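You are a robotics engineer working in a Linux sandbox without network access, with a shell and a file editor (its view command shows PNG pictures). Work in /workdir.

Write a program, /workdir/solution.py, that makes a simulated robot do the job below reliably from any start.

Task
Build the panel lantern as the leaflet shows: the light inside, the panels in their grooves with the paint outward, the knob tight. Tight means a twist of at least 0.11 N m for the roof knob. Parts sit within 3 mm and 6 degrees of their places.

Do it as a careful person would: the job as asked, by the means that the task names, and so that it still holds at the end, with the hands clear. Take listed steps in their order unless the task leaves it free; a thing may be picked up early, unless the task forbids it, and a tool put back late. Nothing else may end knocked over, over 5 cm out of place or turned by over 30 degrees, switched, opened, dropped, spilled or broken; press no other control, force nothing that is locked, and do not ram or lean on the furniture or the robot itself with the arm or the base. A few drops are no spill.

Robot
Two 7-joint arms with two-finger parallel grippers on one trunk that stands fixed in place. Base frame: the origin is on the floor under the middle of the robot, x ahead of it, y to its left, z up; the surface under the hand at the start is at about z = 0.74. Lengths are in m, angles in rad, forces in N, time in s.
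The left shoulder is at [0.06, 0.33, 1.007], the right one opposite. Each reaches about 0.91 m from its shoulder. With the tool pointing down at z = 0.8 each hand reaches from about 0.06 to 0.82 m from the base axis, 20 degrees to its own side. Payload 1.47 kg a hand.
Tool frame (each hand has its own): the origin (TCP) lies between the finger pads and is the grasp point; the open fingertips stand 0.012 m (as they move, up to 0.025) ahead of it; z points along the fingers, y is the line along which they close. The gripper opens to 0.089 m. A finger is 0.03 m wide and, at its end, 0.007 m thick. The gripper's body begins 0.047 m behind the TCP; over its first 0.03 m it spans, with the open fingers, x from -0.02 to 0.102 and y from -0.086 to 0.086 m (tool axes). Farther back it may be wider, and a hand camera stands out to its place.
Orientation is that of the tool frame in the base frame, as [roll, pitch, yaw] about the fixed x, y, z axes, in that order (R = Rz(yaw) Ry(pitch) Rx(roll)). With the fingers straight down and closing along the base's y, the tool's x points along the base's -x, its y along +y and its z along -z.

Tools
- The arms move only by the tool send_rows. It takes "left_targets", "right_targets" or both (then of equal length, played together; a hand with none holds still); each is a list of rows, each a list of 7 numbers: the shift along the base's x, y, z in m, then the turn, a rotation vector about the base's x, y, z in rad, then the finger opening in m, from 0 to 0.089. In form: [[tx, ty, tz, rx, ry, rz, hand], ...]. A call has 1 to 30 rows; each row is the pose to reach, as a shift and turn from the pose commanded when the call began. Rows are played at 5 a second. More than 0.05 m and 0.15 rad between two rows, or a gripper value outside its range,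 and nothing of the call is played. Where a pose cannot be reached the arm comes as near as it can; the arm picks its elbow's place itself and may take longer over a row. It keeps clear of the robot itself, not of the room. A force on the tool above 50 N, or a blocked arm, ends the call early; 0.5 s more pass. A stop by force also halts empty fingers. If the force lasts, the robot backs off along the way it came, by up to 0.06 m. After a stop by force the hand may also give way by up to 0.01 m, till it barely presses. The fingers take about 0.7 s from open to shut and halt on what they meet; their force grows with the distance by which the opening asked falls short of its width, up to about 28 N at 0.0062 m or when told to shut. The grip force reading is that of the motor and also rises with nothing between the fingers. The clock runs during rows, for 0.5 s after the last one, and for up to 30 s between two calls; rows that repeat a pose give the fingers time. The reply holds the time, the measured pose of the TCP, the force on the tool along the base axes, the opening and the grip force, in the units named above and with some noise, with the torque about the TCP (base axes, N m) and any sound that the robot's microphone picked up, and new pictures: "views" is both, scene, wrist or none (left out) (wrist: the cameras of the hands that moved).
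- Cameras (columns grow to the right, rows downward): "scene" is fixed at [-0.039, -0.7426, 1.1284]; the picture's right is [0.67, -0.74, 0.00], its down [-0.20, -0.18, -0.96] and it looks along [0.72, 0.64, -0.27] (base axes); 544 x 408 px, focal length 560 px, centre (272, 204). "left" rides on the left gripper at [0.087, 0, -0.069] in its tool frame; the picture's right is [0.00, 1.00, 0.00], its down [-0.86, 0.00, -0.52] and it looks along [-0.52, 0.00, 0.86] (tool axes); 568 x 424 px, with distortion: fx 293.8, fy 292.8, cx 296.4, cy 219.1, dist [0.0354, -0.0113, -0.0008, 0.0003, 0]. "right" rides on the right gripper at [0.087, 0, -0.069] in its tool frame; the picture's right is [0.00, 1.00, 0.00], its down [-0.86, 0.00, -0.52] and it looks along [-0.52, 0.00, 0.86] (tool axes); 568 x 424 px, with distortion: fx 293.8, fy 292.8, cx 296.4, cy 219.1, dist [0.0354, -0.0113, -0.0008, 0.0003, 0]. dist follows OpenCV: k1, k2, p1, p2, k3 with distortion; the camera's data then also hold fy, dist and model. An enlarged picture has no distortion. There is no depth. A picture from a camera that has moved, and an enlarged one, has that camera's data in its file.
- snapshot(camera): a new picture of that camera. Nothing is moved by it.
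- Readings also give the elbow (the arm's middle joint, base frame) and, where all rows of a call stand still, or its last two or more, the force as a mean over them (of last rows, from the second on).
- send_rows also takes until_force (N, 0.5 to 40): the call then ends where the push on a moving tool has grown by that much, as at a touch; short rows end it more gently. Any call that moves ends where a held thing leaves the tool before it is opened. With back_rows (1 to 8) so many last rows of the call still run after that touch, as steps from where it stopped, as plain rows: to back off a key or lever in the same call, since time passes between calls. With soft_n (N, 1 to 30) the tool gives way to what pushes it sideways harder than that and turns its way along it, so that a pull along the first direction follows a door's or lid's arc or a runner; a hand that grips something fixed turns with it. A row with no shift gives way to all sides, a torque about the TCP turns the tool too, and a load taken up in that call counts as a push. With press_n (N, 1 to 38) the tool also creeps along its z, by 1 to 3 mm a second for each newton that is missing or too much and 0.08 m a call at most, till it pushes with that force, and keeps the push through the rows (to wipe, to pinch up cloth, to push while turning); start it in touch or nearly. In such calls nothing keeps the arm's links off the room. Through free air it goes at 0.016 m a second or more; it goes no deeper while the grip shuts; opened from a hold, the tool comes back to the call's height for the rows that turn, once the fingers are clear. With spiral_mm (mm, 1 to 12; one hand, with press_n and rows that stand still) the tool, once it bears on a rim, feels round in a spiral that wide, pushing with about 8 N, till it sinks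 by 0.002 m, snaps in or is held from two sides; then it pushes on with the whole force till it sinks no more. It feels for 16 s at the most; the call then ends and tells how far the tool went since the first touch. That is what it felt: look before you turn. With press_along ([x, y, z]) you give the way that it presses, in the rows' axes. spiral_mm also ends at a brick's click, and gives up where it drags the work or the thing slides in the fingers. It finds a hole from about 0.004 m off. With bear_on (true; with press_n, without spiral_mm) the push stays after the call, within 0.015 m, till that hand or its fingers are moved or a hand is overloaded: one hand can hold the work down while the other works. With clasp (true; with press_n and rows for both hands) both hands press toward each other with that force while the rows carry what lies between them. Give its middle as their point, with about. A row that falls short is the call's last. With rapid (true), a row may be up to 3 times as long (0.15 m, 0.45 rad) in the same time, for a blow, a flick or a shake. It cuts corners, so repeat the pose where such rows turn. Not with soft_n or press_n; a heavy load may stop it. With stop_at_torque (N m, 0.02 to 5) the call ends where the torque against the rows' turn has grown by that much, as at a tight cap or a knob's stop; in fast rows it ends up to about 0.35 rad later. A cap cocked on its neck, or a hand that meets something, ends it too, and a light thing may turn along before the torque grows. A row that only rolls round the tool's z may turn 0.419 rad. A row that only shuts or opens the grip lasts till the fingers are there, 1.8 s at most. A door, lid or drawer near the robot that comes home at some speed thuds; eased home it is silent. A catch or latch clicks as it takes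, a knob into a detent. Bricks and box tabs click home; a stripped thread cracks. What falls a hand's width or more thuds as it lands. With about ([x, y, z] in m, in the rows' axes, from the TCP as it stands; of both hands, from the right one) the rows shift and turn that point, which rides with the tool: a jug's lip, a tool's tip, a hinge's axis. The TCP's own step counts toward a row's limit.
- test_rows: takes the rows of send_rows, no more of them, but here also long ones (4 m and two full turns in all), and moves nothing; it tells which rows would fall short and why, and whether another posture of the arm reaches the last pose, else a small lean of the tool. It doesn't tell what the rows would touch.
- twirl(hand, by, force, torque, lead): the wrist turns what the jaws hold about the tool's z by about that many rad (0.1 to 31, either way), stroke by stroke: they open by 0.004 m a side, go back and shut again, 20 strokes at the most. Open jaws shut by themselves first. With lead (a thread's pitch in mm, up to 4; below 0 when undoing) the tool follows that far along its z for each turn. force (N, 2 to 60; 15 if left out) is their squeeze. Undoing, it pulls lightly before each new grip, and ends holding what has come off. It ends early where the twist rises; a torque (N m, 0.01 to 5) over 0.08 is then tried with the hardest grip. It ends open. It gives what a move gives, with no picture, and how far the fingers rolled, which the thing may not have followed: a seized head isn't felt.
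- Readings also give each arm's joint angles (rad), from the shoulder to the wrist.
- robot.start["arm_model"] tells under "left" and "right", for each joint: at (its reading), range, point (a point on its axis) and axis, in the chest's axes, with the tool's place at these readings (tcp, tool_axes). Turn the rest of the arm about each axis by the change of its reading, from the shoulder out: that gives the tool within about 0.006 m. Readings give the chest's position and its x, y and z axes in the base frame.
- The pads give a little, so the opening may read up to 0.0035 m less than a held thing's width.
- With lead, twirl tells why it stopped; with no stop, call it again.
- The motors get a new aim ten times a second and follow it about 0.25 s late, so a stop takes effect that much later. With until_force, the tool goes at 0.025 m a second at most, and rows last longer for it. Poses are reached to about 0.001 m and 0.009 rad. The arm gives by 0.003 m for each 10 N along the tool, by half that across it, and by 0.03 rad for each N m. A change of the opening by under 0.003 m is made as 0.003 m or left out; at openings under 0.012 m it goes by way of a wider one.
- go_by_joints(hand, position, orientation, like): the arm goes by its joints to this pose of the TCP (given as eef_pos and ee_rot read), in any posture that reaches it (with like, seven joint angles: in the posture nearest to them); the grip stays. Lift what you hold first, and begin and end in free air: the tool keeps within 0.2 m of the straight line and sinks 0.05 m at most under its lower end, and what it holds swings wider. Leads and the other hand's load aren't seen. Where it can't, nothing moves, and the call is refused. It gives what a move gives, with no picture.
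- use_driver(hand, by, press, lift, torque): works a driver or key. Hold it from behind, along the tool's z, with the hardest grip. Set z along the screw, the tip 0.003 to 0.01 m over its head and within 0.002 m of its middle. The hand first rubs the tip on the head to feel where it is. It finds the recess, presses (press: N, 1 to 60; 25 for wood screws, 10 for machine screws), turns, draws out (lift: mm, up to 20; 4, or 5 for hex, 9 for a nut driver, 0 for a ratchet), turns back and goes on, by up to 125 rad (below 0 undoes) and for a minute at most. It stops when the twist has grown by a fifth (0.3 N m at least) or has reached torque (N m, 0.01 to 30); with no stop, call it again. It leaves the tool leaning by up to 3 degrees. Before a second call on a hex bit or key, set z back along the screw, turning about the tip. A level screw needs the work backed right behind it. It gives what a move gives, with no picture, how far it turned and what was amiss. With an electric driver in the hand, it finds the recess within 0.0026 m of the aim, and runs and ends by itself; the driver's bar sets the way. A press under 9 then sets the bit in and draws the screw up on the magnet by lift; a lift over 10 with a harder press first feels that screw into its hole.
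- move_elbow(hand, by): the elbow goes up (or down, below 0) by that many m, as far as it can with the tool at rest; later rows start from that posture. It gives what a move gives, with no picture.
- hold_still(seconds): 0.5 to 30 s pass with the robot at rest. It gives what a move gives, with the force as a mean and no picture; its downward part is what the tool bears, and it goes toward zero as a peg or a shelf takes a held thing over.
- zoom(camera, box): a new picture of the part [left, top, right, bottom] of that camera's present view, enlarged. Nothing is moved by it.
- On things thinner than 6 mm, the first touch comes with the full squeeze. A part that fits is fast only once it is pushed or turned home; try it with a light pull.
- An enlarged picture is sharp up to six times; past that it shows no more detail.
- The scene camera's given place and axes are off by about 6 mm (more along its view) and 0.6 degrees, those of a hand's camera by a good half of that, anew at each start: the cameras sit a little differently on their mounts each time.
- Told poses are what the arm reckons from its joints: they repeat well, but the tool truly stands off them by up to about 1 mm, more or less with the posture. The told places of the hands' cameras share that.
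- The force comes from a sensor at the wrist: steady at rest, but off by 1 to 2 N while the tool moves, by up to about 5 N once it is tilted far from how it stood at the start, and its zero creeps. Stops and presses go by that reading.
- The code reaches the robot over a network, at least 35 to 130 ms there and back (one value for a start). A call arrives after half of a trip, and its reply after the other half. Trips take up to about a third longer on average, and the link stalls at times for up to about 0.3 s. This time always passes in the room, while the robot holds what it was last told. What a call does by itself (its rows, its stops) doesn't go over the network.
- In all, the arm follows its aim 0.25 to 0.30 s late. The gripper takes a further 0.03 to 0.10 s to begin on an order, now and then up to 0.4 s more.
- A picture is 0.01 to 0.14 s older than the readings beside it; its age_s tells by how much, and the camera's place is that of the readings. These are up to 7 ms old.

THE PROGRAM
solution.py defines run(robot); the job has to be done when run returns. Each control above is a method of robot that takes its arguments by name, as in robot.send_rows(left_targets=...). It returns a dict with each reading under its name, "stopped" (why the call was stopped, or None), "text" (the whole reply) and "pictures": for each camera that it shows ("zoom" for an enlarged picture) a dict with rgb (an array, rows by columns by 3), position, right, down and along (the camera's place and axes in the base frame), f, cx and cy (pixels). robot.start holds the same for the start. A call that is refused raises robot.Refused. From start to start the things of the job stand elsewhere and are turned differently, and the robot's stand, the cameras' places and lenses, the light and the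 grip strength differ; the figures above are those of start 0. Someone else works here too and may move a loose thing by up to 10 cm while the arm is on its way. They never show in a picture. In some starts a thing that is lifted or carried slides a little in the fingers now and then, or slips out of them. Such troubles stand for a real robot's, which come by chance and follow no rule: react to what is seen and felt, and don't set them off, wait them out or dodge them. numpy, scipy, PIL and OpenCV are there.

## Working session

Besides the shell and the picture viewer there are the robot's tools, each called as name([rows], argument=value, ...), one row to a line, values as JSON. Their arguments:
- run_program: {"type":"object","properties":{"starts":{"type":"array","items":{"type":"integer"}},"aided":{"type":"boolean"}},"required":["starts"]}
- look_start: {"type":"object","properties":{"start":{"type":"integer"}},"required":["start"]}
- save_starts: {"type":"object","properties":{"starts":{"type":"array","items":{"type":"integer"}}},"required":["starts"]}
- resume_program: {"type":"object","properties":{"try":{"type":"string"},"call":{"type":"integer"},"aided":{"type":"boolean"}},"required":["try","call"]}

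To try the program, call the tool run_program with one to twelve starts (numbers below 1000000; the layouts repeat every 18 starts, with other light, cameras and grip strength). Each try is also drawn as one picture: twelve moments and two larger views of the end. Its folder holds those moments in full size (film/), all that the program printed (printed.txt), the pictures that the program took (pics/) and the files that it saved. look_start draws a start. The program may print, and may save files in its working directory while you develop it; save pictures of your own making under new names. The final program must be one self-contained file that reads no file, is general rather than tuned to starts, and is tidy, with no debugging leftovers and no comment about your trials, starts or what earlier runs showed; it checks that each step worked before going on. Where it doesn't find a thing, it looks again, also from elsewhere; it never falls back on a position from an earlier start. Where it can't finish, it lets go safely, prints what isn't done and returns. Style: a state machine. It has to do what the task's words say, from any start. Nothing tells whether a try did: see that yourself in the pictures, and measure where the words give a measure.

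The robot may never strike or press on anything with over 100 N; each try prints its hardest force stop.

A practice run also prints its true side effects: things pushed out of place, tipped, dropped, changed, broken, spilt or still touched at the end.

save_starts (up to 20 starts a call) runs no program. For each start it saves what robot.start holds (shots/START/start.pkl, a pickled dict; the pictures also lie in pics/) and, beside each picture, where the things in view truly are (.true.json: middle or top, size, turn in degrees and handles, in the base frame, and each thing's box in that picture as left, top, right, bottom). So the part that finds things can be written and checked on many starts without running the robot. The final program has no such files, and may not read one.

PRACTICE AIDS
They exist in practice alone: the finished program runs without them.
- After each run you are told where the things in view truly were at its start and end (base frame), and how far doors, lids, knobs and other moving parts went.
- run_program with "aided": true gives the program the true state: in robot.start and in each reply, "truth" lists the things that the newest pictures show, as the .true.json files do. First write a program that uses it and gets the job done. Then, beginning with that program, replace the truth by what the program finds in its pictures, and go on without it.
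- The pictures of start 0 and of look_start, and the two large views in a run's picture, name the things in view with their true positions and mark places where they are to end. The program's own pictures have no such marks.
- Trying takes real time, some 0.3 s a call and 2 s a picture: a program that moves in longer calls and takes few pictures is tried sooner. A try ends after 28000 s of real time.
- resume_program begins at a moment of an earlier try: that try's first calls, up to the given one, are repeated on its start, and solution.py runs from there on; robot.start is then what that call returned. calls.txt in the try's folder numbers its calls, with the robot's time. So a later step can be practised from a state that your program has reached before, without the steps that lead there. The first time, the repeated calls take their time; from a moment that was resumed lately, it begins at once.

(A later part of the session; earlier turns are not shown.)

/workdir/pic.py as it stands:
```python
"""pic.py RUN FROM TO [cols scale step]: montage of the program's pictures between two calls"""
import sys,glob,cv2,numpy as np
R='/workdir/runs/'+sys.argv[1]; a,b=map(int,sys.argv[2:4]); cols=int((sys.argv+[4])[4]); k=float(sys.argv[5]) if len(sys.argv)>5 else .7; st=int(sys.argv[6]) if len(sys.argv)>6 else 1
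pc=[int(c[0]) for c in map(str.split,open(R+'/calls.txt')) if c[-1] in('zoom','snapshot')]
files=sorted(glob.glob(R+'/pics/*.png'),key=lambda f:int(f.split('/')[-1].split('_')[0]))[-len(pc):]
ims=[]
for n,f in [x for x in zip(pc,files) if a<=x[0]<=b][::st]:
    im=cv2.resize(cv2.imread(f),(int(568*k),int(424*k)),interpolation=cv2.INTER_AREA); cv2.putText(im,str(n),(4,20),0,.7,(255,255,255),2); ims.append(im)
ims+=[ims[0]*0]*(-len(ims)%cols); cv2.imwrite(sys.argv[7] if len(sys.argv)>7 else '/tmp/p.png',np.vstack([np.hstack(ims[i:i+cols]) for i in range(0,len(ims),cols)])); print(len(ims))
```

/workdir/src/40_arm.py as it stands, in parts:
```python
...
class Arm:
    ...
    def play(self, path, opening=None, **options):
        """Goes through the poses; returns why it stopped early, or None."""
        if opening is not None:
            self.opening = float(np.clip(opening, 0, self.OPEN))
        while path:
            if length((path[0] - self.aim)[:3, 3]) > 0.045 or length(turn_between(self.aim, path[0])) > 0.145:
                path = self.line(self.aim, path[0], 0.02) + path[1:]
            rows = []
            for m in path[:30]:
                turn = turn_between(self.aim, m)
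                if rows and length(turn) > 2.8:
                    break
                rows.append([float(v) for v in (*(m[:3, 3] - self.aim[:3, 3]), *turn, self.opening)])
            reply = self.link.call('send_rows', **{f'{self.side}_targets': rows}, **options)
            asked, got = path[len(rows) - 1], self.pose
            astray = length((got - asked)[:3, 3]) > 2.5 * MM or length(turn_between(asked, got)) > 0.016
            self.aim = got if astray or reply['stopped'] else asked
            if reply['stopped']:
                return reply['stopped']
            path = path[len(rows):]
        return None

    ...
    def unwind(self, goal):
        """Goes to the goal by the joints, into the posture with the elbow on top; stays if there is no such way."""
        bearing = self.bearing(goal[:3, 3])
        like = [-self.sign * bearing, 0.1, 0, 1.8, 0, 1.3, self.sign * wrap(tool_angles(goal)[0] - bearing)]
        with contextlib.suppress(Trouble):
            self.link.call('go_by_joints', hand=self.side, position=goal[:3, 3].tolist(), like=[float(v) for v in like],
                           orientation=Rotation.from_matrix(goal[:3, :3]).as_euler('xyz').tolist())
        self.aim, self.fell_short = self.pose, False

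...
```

```bash
cd /workdir; cat src/50_bench.py src/35_stereo.py
```

```text
# ---------------------------------------------------------------- the bench

class Bench:
    """Where everything is, and how much room is left between the things."""

    def __init__(self):
        loose = [Thing(shape, np.eye(4)) for shape in (BASE, ROOF, PANEL_BLOCK, POST_BLOCK, LIGHT, KNOB, LEAFLET)]
        self.base, self.roof, self.panel_block, self.post_block, self.light, self.knob, self.leaflet = loose
        self.posts = [Thing(POST, m, self.post_block) for m in POST_HOLES]
        self.panels = [Thing(PANEL, m, self.panel_block) for m in PANEL_SLOTS]
        self.all = loose + self.posts + self.panels
        self.parts = [self.light, self.roof, self.knob] + self.posts + self.panels
        self.lost = set(loose)
        self.fallen = set()     # those of the lost that may lie anyhow
        self.table = None       # its outline

    def things(self, but=()):
        """All whose place is known."""
        return [t for t in self.all if t not in self.lost and t not in but and not any(map(t.rides_on, self.lost))]

    def lose(self, part):
        part.ride_with(None)
        self.lost.add(part)
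        self.fallen.add(part)

    def gaps(self, points, but=(), most=0.03):
        """The distance from each point to the nearest thing, up to `most`."""
        points = np.asarray(points)
        gaps = np.full(len(points), most)
        for thing in self.things(but):
            m, solids = thing.pose, thing.shape.solids
            local = carry(inverse(m), points)
            near = ((local > solids[:, 0].min(0) - most) & (local < solids[:, 1].max(0) + most)).all(1)
            if near.any():
                gaps[near] = np.minimum(gaps[near], distance_to(points[near], m, solids))
        return gaps

    def room(self, points, but=(), most=0.03):
        return self.gaps(points, but, most).min(initial=most)

    def is_free(self, points, part):
        """Which points of a hand have room beside them, and a little under them."""
        return (self.gaps(points + 1.7 * MM * UP, [part], 3 * MM) >= 2 * MM) & (points[:, 2] > TABLE_Z + 0.3 * MM)

    def free_height(self):
        """Above it nothing stands but the leaflet."""
        tops = [t.points[:, 2].max() for t in self.things([self.leaflet]) if not isinstance(t.carrier, Arm)]
        return max(tops + [TABLE_Z + 0.125]) + 0.018

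    def inside_table(self, points):
        return min(cv2.pointPolygonTest(self.table, (float(x), float(y)), True) for x, y in points[:, :2])

    def outline_table(self, shots):
        plane = grid(np.arange(0.3, 0.95, 0.003), np.arange(-0.7, 0.5, 0.003), TABLE_Z)
        green = 0
        for shot in shots:
            pixels = shot.project(plane)
            green = green | (shot.sample(shot.colours['table'], pixels) > 0.7) & shot.inside(pixels)
        green = cv2.morphologyEx(green.astype(np.uint8), cv2.MORPH_OPEN, np.ones((9, 9)))
        count, patches, stats, _ = cv2.connectedComponentsWithStats(green)
        if count < 2:
            raise Trouble('the table is not seen')
        largest = patches == 1 + stats[1:, cv2.CC_STAT_AREA].argmax()
        self.table = cv2.convexHull(plane[largest][:, :2].astype(np.float32))

    def fit(self, shots, thing, slack=ON_TABLE, reach=3 * MM):
        """Fits a thing near its known pose; a base hidden by panels counts as one with all that is built on it."""
        is_walled = any(t.seat is not None for t in self.panels)
        riders = [t for t in self.all if t.rides_on(thing) and t.seat is not None and is_walled]
        shape = thing.shape.joined([(t.shape, inverse(thing.pose) @ t.expected) for t in riders])
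        # A panel's edges lie so close together that a fit may take one for the other.
        leans = (0, 1.4, -1.4, 2.8, -2.8, 4.2, -4.2, 6, -6, 8, -8) if shape is PANEL else [0]
        guesses = [thing.expected @ pose(turn=(lean * DEG, 0, 0)) for lean in leans]
        level = inverse(shifted(thing.pose, -thing.place))
        return best_fit(shots, shape, guesses, slack, self.things(riders + [thing]), reach, level)

    def refit(self, shots, thing, *limits, share=0.6):
        """Corrects a thing's pose by the pictures; tells whether they show it there."""
        result = self.fit(shots, thing, *limits)
        if result.share >= share and result.count >= 12:
            thing.pose = result.pose
            return True
        return False

    def sight(self, shot, thing):
        """The pose of a thing in the frame of a camera whose own place is not well known."""
        others = self.things([thing])
        guesses = [shifted(thing.expected, up * MM * UP) for up in (0, 6, -6)]
        rough = best_fit([shot], thing.shape, guesses, freedom(10, 10, 10, 0, 0, 10), others, 8 * MM)
        result = fit([shot], thing.shape, rough.pose, freedom(5, 5, 5, 2, 2, 5), others, 1.5 * MM)
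        if result.share < 0.7:
            raise Trouble(f'the {shot.arm.side} camera does not show the {thing.shape.name} where it should be')
        return inverse(shot.eye) @ result.pose

    def find(self, shots, thing, low=(0.4, -0.6), high=(0.9, 0.36)):
        """Looks for a loose thing between two corners; tells whether it was found."""
        shape, before, options = thing.shape, thing.pose, []
        self.lost.discard(thing)
        riders = [t for t in self.all if t.rides_on(thing)]
        if thing is self.leaflet:
            options = [(score, m) for m, score in
                       search(shots, shape, (0.7, -0.3), (0.95, 0.3), np.arange(-20, 21, 2) * DEG, 1) if score > 0.4]
        else:
            probes = [(colour, np.round(carry(t.local, p), 3)) for t in riders for colour, p in t.shape.probes]
            if self.roof in riders:
                places = [(m @ inverse(ROOF_SEAT), score)
                          for m, score in search(shots, ROOF, low, high, z=TABLE_Z + ROOF_SEAT[2, 3])]
            else:
                places = search(shots, shape, low, high, most=5, more_probes=probes)
            for m, score in places:
                if shape.period:
                    m = m @ upright(0, 0, 0, -shape.period * round(wrap(yaw_of(m) - yaw_of(before)) / shape.period))
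                thing.pose = m
                if score < 0.3 or self.room([thing.place + 4 * MM * UP], riders + [thing, self.leaflet]) < 0:
                    continue
                for shot, reach in itertools.product(shots, (3 * MM, 7 * MM)):
                    found, share, count = self.fit([shot], thing, ON_TABLE, reach)
                    if share >= 0.6 and count >= 0.25 * len(shape.edges) and score * share > 0.3:
                        options.append((score * share * count / (count + 20), found))
        thing.pose = max(options, key=lambda option: option[0])[1] if options else before
        if not options:
            self.lost.add(thing)
        return bool(options)

    def unexplained(self, cloud):
        """The points of a cloud that lie over the table and belong to no known thing."""
        clear = (self.gaps(cloud[:, 0]) > 3.3 * MM) & (cloud[:, 0, 2] < TABLE_Z + 0.18)
        if self.leaflet not in self.lost:
            clear &= distance_to(cloud[:, 0], self.leaflet.pose, LEAFLET.solids) > 0.012
        return cloud[[bool(ok) and self.inside_table(point[None]) > -0.02 for ok, point in zip(clear, cloud[:, 0])]]

    def locate(self, part, shots, cloud, hunches):
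        """The merit and the pose of the best explanation of a cloud and its pictures by a lost part."""
        shape, things = part.shape, self.things()

        def judge(guess):
            m, share, count = fit(shots, shape, guess, freedom(3, 3, 3, 4, 4, 4), things, 3 * MM, pose(shape.middle))
            sunk = max(0, TABLE_Z - carry(m, shape.skin)[:, 2].min())
            if (any(t.shape is shape and length(t.middle - carry(m, shape.middle)) < 7 * MM for t in things)
                    or self.room([carry(m, shape.middle)]) < -3 * MM or sunk > 4 * MM):
                return 0.0, m
            covered = (np.abs(distance_to(cloud[:, 0], m, shape.solids)) < 2.5 * MM).sum()
            return (share * count / (count + 60) * max((covered + 5) / (covered + 15), 0.8 * share ** 2),
                    shifted(m, sunk * UP))

        guesses = hunches + [m for clump in clumps(cloud)[:4] for m in poses_in(clump, shape)]
        if not guesses:
            return 0.0, None
        merit, best = max(map(judge, guesses), key=lambda option: option[0])
        return max(map(judge, lookalikes(shape, best)), key=lambda option: option[0]) if merit > 0.3 else (merit, best)


# ---------------------------------------------------------------- parts that lie anyhow

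def point_cloud(shots):
    """Points on edges and textures above the table, each with its way to the eye.

    They come from a middle picture and two opposite pairs round it.
    """
    middle, size, eye = shots[0], tuple(shots[0].size), shots[0].eye
    logs = [cv2.GaussianBlur(np.log(shot.rgb + 12), (0, 0), 0.8) for shot in shots]
    detail = [image - cv2.GaussianBlur(image, (0, 0), 2.4) for image in logs]
    steep = np.linalg.norm([cv2.Sobel(logs[0], -1, *way) for way in ((1, 0), (0, 1))], axis=(0, 3))
    rows, columns = np.nonzero((steep > 0.3) & (steep > 1.15 * cv2.blur(steep, (7, 7))))

    def at_depth(pixels, depth):
        return carry(eye, np.column_stack([(pixels - middle.centre) / middle.focal, np.ones(len(pixels))]) * depth)

    corners, depths, costs = np.float32([(0, 0), (size[0], 0), size, (0, size[1])]), 1 / np.arange(2.2, 8.5, 0.028), []
    for depth in depths:
        misses = []
        for shot, image in zip(shots[1:], detail[1:]):
            warp = cv2.getPerspectiveTransform(np.float32(shot.project(at_depth(corners, depth))), corners)
            miss = cv2.absdiff(cv2.warpPerspective(image, warp, size), detail[0])
            misses.append(cv2.blur(miss, (7, 7))[rows, columns].sum(1))
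        costs.append(np.minimum(*misses[:2]) + np.minimum(*misses[2:]))
    costs = gaussian_filter1d(np.array(costs), 0.8, axis=0)
    best = costs.argmin(0)
    rival = np.where(np.abs(np.arange(len(depths))[:, None] - best) > 10, costs, np.inf).min(0)
    points = at_depth(np.column_stack([columns, rows]), depths[best, None])
    points = points[(costs.min(0) < 0.72 * rival) & (points[:, 2] > TABLE_Z + 2.2 * MM) & middle.sees(points, ())]
    points = points[np.unique(np.floor(points / (2.5 * MM)), axis=0, return_index=True)[1]]
    return np.stack([points, eye[:3, 3] - points], 1)


def clumps(cloud, link=7 * MM, least=10):
    """The parts of a cloud that hang together, the largest first."""
    if len(cloud) < least:
        return []
    tree = KDTree(cloud[:, 0])
    _, labels = connected_components(tree.sparse_distance_matrix(tree, link))
    return sorted((cloud[labels == k] for k in np.flatnonzero(np.bincount(labels) >= least)), key=len, reverse=True)


@functools.cache
def marks(shape):
    """Where a shape shows in a point cloud, each place with the normals of the two faces at it."""
    out = [(point + along * k * MM, one, other) for point, along, one, other in shape.edges for k in (-2, 0, 2)]
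    for radius, low, high in shape.drums:
        out += [(radius * np.array([x, y, 0]) + z * UP, (x, y, 0.3), (x, y, -0.3))
                for x, y in circle(1, int(radius / 0.4 / MM)) for z in np.arange(low, high + MM, 2.5 * MM)]
    if shape is PANEL:
        out += [(np.array([x, -2, z]) * MM, (0, -1, 0), (0, -1, 0))
                for x in range(-33, 34, 3) for z in range(4, 85, 3) if np.hypot(x, z - 48) > 14]
    return np.array(out, float)


def poses_in(clump, shape, most=4):
    """Poses that lay the shape's marks on a clump of points, the best first, by closest points from many starts."""
    dice, model, count = np.random.default_rng(0), marks(shape), 400
    (points, sights), tree = dice.permutation(clump)[:120].transpose(1, 0, 2), KDTree(model[:, 0])
    turns = Rotation.random(count, random_state=0).as_matrix()
    places = points.mean(0) - turns @ model[:, 0].mean(0) + dice.normal(size=(count, 3)) * 0.3 * shape.radius
    for blur in np.geomspace(12, 1.5, 40) * MM:
        misses, nearest = tree.query((points - places[:, None]) @ turns)
        facing = (model[nearest, 1:] * (sights @ turns)[:, :, None]).sum(3).max(2) > 0
        weights = (0.02 + facing) / (1 + (misses / blur) ** 2) ** 2
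        shares, matches = weights[..., None] / weights.sum(1)[:, None, None], model[nearest, 0]
        here, there = (shares * points).sum(1), (shares * matches).sum(1)
        u, _, v = np.linalg.svd((shares * (points - here[:, None])).transpose(0, 2, 1) @ (matches - there[:, None]))
        u[..., 2] *= np.linalg.det(u @ v)[:, None]
        turns = u @ v
        places = here - (turns @ there[..., None])[..., 0]
        places[:, 2] = np.maximum(places[:, 2], TABLE_Z - MM - (turns[:, 2] @ model[::7, 0].T).min(1))
        keep = np.argsort(-weights.sum(1))[:max(80, int(0.94 * len(turns)))]
        turns, places = turns[keep], places[keep]
    out = []
    for turn, place in zip(turns, places):
        m = pose(place, Rotation.from_matrix(turn).as_rotvec())
        if len(out) < most and not any(alike(shape, m, other, 4 * MM) for other in out):
            out.append(m)
    return out


def alike(shape, a, b, within):
    """Whether a shape fills the same room at both poses, the same end up."""
    axis = [(0, 0, 0), (0, 0, shape.height)]
    return (np.abs(carry(a, axis) - carry(b, axis)).max() < within
            and (not shape.period or distance_to(carry(a, shape.skin[::5]), b, shape.solids).max() < within))


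def lookalikes(shape, m):
    """The poses that are easily taken for m: turned end for end, and about the shape's own axis."""
    middle = upright(0, 0, shape.solids[0, :, 2].mean() if shape in (POST, PANEL, LIGHT, ROOF) else shape.height / 2)
    flips = [np.eye(4), middle @ pose(turn=(0, np.pi, 0)) @ inverse(middle)]
    return [m @ flip @ upright(0, 0, 0, k * QUARTER) for flip in flips for k in range(4 if shape is POST else 1)]
```

```bash
cd /workdir; awk '{print $NF}' runs/048_start252/calls.txt | tr '\n' ' ' | sed 's/send_rows/s/g; s/go_by_joints/J/g; s/snapshot/S/g; s/zoom/z/g; s/twirl/T/g' | tr -d ' ' | fold -w 100; echo; echo; awk '{print $NF}' runs/048_start253/calls.txt | tr '\n' ' ' | sed 's/send_rows/s/g; s/go_by_joints/J/g; s/snapshot/S/g; s/zoom/z/g; s/twirl/T/g' | tr -d ' ' | fold -w 100; echo; ls runs/048_start252 runs/048_start252/film; python3 pic.py 048_start252 470 1080 8 0.4 4
```

```text
JsSJsSsszszszszszsszszszszszsszssszssssssSsSsszszszszszszszszszszszszszszszsszssssSsszssszsssszszssz
ssssszsszzssszsssszszssszssssssszsszssssssssszszzssszsssszszsssssszsssssszszzssszssssszszsssszsszsss
sszsssssszszzssszsssszszssssssszssssszsssssssszsssssssssszsszzsssszsssszszsssssssssssssssszsssssssss
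sssszssssssssszssssssszsszzssszsssszszssssssssssssssszsssssszszzssszsssszszsssssszssssszszzssszsssss
zszssssssszszssssssszssssssszsssssssssszsssssszsszsJsssszsssszszszssssszssszsssszsszssssszszszszszsz
szszszszszszszszszsssszssszszszssssszszszszszszszszszszszszszszszsssszsssssSsSsszszszszszszszszszszs
zszszszszsJssssszssszszszssssszszszszszszszszszszszszszszszsssszssszszssssszszszszszszszszszszszszsz
szszsssszssszszssssszszszszszszszszszszszszszszszsJssssszssszszszssssszszszszszszszszszszszszszszszs
ssszssszszssssszszszszszszszszszszszszszszszsssszssszszssssszszszszszszszszszszszszszszszsJssssszsss
zszszssssszszszszszszszszszszszszszszszsssszssszszssssszszszszszszszszszszszszszszszsssszssszszsssss
zszszszszszszszszszszszszszszsssszssszszszsssssJsszszszszszszszszszszszszszszszs

JsSJsSsszszszszszsszszszszszssszssssSsszssszssssssSsSsszszszszszszszszszszszssszsssszszsszssssszsszz
ssszsssszszssssssszsssssszszzssszssssszszsssssssssszssssssssssssssszsssssszszzssszsssszszssszsssszsz
sssssssssszsssszsssssszszzssszsssszszssssszsssszsssssszsszzsssJssszsssszszsszssssszsszzssszsssszszss
ssssssszssssssszssssszszzssszsssszszsssssszszsssssszszzssszssssszszssssssssszsszsssssszsszssszsssszs
zssssszszssszssssssSsSsszszszszszszszszszszszszszszszszszszszszszszszszszszszszszszszszszszszszszszs
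zszszszszszszszszszszszszszszszszszszszszszsszszszszszszszszszszszszszszszszszszszszszszszszszszszsz
szszszszszszszszszszszszs
runs/048_start252:
calls.txt
film
film.png
pics
printed.txt
solution.py

runs/048_start252/film:
00_0s.png
01_43s.png
02_102s.png
03_236s.png
04_327s.png
05_501s.png
06_688s.png
07_1070s.png
08_1270s.png
09_1493s.png
10_1875s.png
11_2162s.png
64
```

View /tmp/p.png

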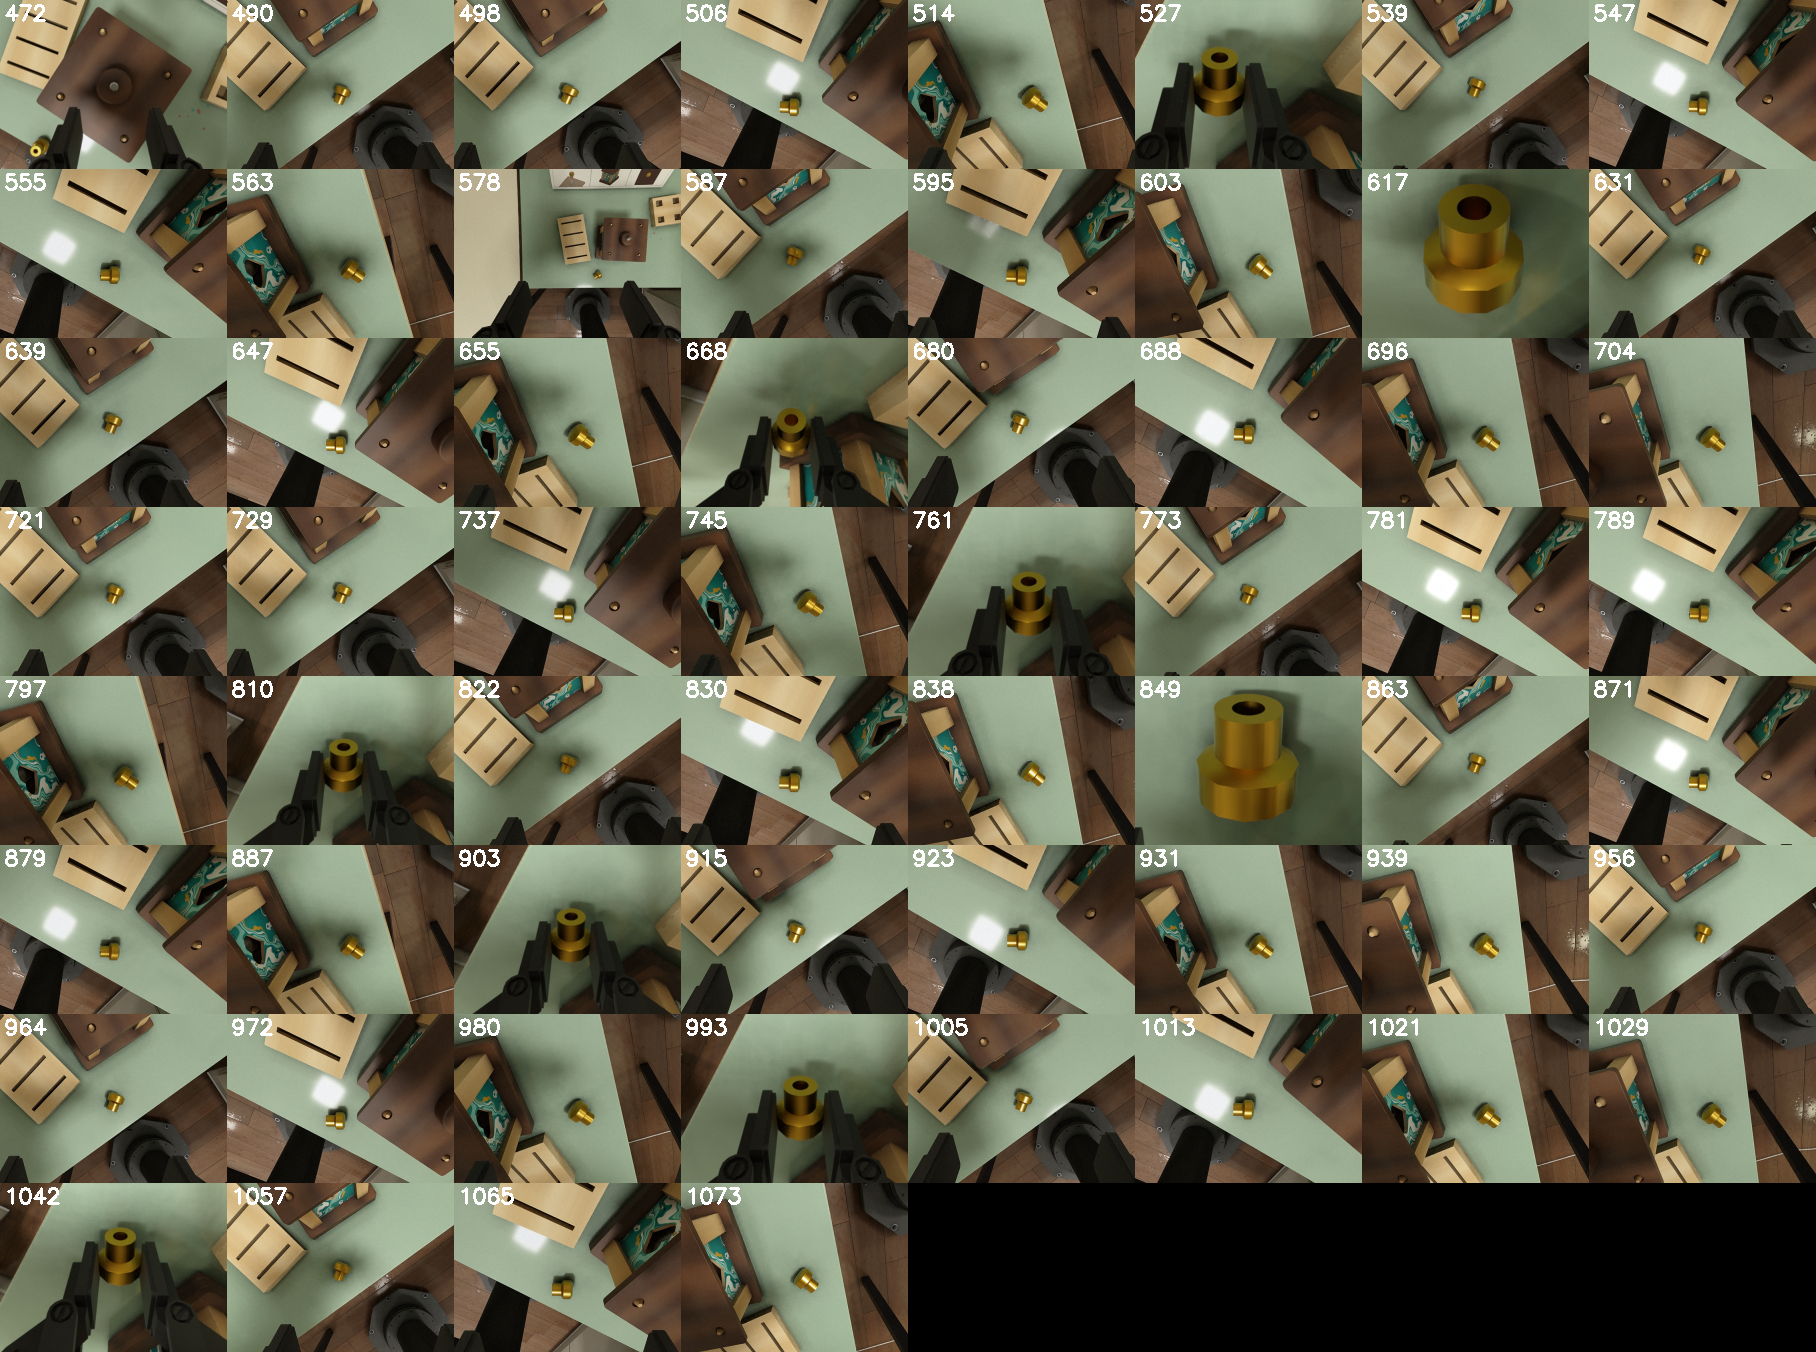

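```bash
cd /workdir; python3 pic.py 048_start252 515 536 4 0.6 1 /tmp/a.png; python3 pic.py 048_start252 750 770 4 0.6 1 /tmp/b.png; python3 - <<'E'
import cv2,numpy as np
a=cv2.imread('/tmp/a.png');b=cv2.imread('/tmp/b.png');cv2.imwrite('/tmp/p.png',np.vstack([a,b]))
E
python3 pic.py 048_start253 395 625 10 0.3 2 /tmp/q.png; grep -n -i "knob" src/20_shapes.py src/30_vision.py src/40_arm.py; sed -n '/^def tool_at/,$p' src/20_shapes.py | head -90
```

```text
8
4
60
src/20_shapes.py:138:KNOB = Shape(
src/20_shapes.py:139:    'knob', round_boxes(9, 0, 15) + round_boxes(13.8, 15, 27),
src/20_shapes.py:155:KNOB_SEAT = upright(0, 0, 28 * MM)
src/20_shapes.py:158:ENTRY = {LIGHT: 6 * MM, POST: 14 * MM, PANEL: 90 * MM, ROOF: 12 * MM, KNOB: 12 * MM}
src/20_shapes.py:185:                KNOB: grasps(27.5, 52, 26, 8, ROUND, [0], freedom(2, 1.5, 2, 0.3, 0.5, 0))}
src/20_shapes.py:196:              KNOB: [(holds(20.5, ROUND), 27.5, 46, 5.5)]}
src/20_shapes.py:198:RIGHTS_ITSELF = {LIGHT: 42 * DEG, POST: DEG, PANEL: -1, ROOF: 56 * DEG, KNOB: 6 * DEG}
def tool_at(pads, width, tilt, depth, aside=0.0):
    """The tool's pose in the part's frame with the fingertips `depth` beyond the middle of the pads."""
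    return pads @ tool_pose((0, 0, 0), 0, tilt) @ pose((aside, 0, depth - tip_ahead(width)))


def grasps(width, opening, top, depth, headings, tilts, slack):
    """Ways to take an upright part, the fingertips twice `depth` below its `top`; the first tilt is the best."""
    return [Grasp(tool_at(pads, width * MM, tilt * DEG, depth * MM), pads, width * MM, opening * MM, 2 * depth * MM,
                  slack, 0.25 * rank)
            for pads in holds(top - depth, headings) for rank, tilt in enumerate(tilts)]


def holds(height, headings, x=0):
    return [upright(x * MM, 0, height * MM, heading * DEG) for heading in headings]


ROUND, SQUARE = range(0, 360, 30), range(0, 360, 90)
FOR_BUILDING = {LIGHT: grasps(38, 62, 20, 6, ROUND, [0], freedom(2, 1.5, 2, 0.3, 0.5, 0)),
                POST: grasps(20, 40, 104, 16, SQUARE, [20, 10, 30, 0], freedom(3, 1.5, 1, 0.5, 3, 0.6)),
                PANEL: grasps(4, 22, 88, 14, [0, 180], [0], freedom(0.5, 1.5, 1.3, 0.5, 0.7, 0.5)),
                ROOF: grasps(36, 60, 28, 8.5, SQUARE, [0], freedom(2, 1.5, 1, 1, 2, 3)),
                KNOB: grasps(27.5, 52, 26, 8, ROUND, [0], freedom(2, 1.5, 2, 0.3, 0.5, 0))}

# Where a part can be held however it lies: poses of the pads, width, opening, and half the length there is to hold.
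FOR_MOVING = {LIGHT: [(holds(10, ROUND), 38, 56, 10)],
              POST: [(holds(84, SQUARE) + holds(52, SQUARE) + holds(20, SQUARE), 20, 34, 18)],
              PANEL: [([m for z in (44, 70, 18) for m in holds(z, [90, 270])], 75, 86, 17),
                      ([m for x, z in ((0, 74), (24, 74), (-24, 74), (24, 44), (-24, 44), (24, 14), (-24, 14), (0, 14))
                        for m in holds(z, [0, 180], x)], 4, 18, 12)],
              ROOF: [(holds(19, ROUND), 36, 56, 8),
                     ([upright(0, 0, 0, heading * DEG) @ pose((50 * MM, 0, 4 * MM), (roll, 0, 0))
                       for heading in SQUARE for roll in (QUARTER, -QUARTER)], 8, 24, 12)],
              KNOB: [(holds(20.5, ROUND), 27.5, 46, 5.5)]}
# The lean from which a part still comes to stand when it is let go on the table.
RIGHTS_ITSELF = {LIGHT: 42 * DEG, POST: DEG, PANEL: -1, ROOF: 56 * DEG, KNOB: 6 * DEG}


class Thing:
    """A thing that lies on the table or rides with a carrier: a block, the base or a hand."""

    def __init__(self, shape, place, carrier=None):
        self.shape, self.carrier, self.local = shape, carrier, place
        self.seat = None            # on its carrier, once it is built in
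        self.origin = None          # its pose when it was last picked up

    @property
    def pose(self):
        return self.carrier.pose @ self.local if self.carrier else self.local

    @pose.setter
    def pose(self, m):
        self.local = squared_up(inverse(self.carrier.pose) @ m if self.carrier else m)

    @property
    def stands(self):
        """Whether it stands upright on the table."""
        return self.carrier is None and lean_of(self.local) < 3 * DEG and abs(self.local[2, 3] - TABLE_Z) < 3 * MM

    @property
    def expected(self):
        """The pose that fits start from, so that their small errors do not add up."""
        if self.seat is not None:
            return self.carrier.pose @ self.seat
        return upright(*self.place[:2], TABLE_Z, yaw_of(self.pose)) if self.stands else self.pose

    @property
    def place(self):
        return self.pose[:3, 3]

    @property
    def middle(self):
        return carry(self.pose, self.shape.middle)

    @property
    def points(self):
        return carry(self.pose, self.shape.skin)

    def rides_on(self, thing):
        return self.carrier is thing or isinstance(self.carrier, Thing) and self.carrier.rides_on(thing)

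    def ride_with(self, carrier):
        m = self.pose
        self.carrier, self.seat = carrier, None
        self.pose = m

    def build_in(self, host, seat):
        self.carrier, self.local, self.seat = host, seat, seat
```

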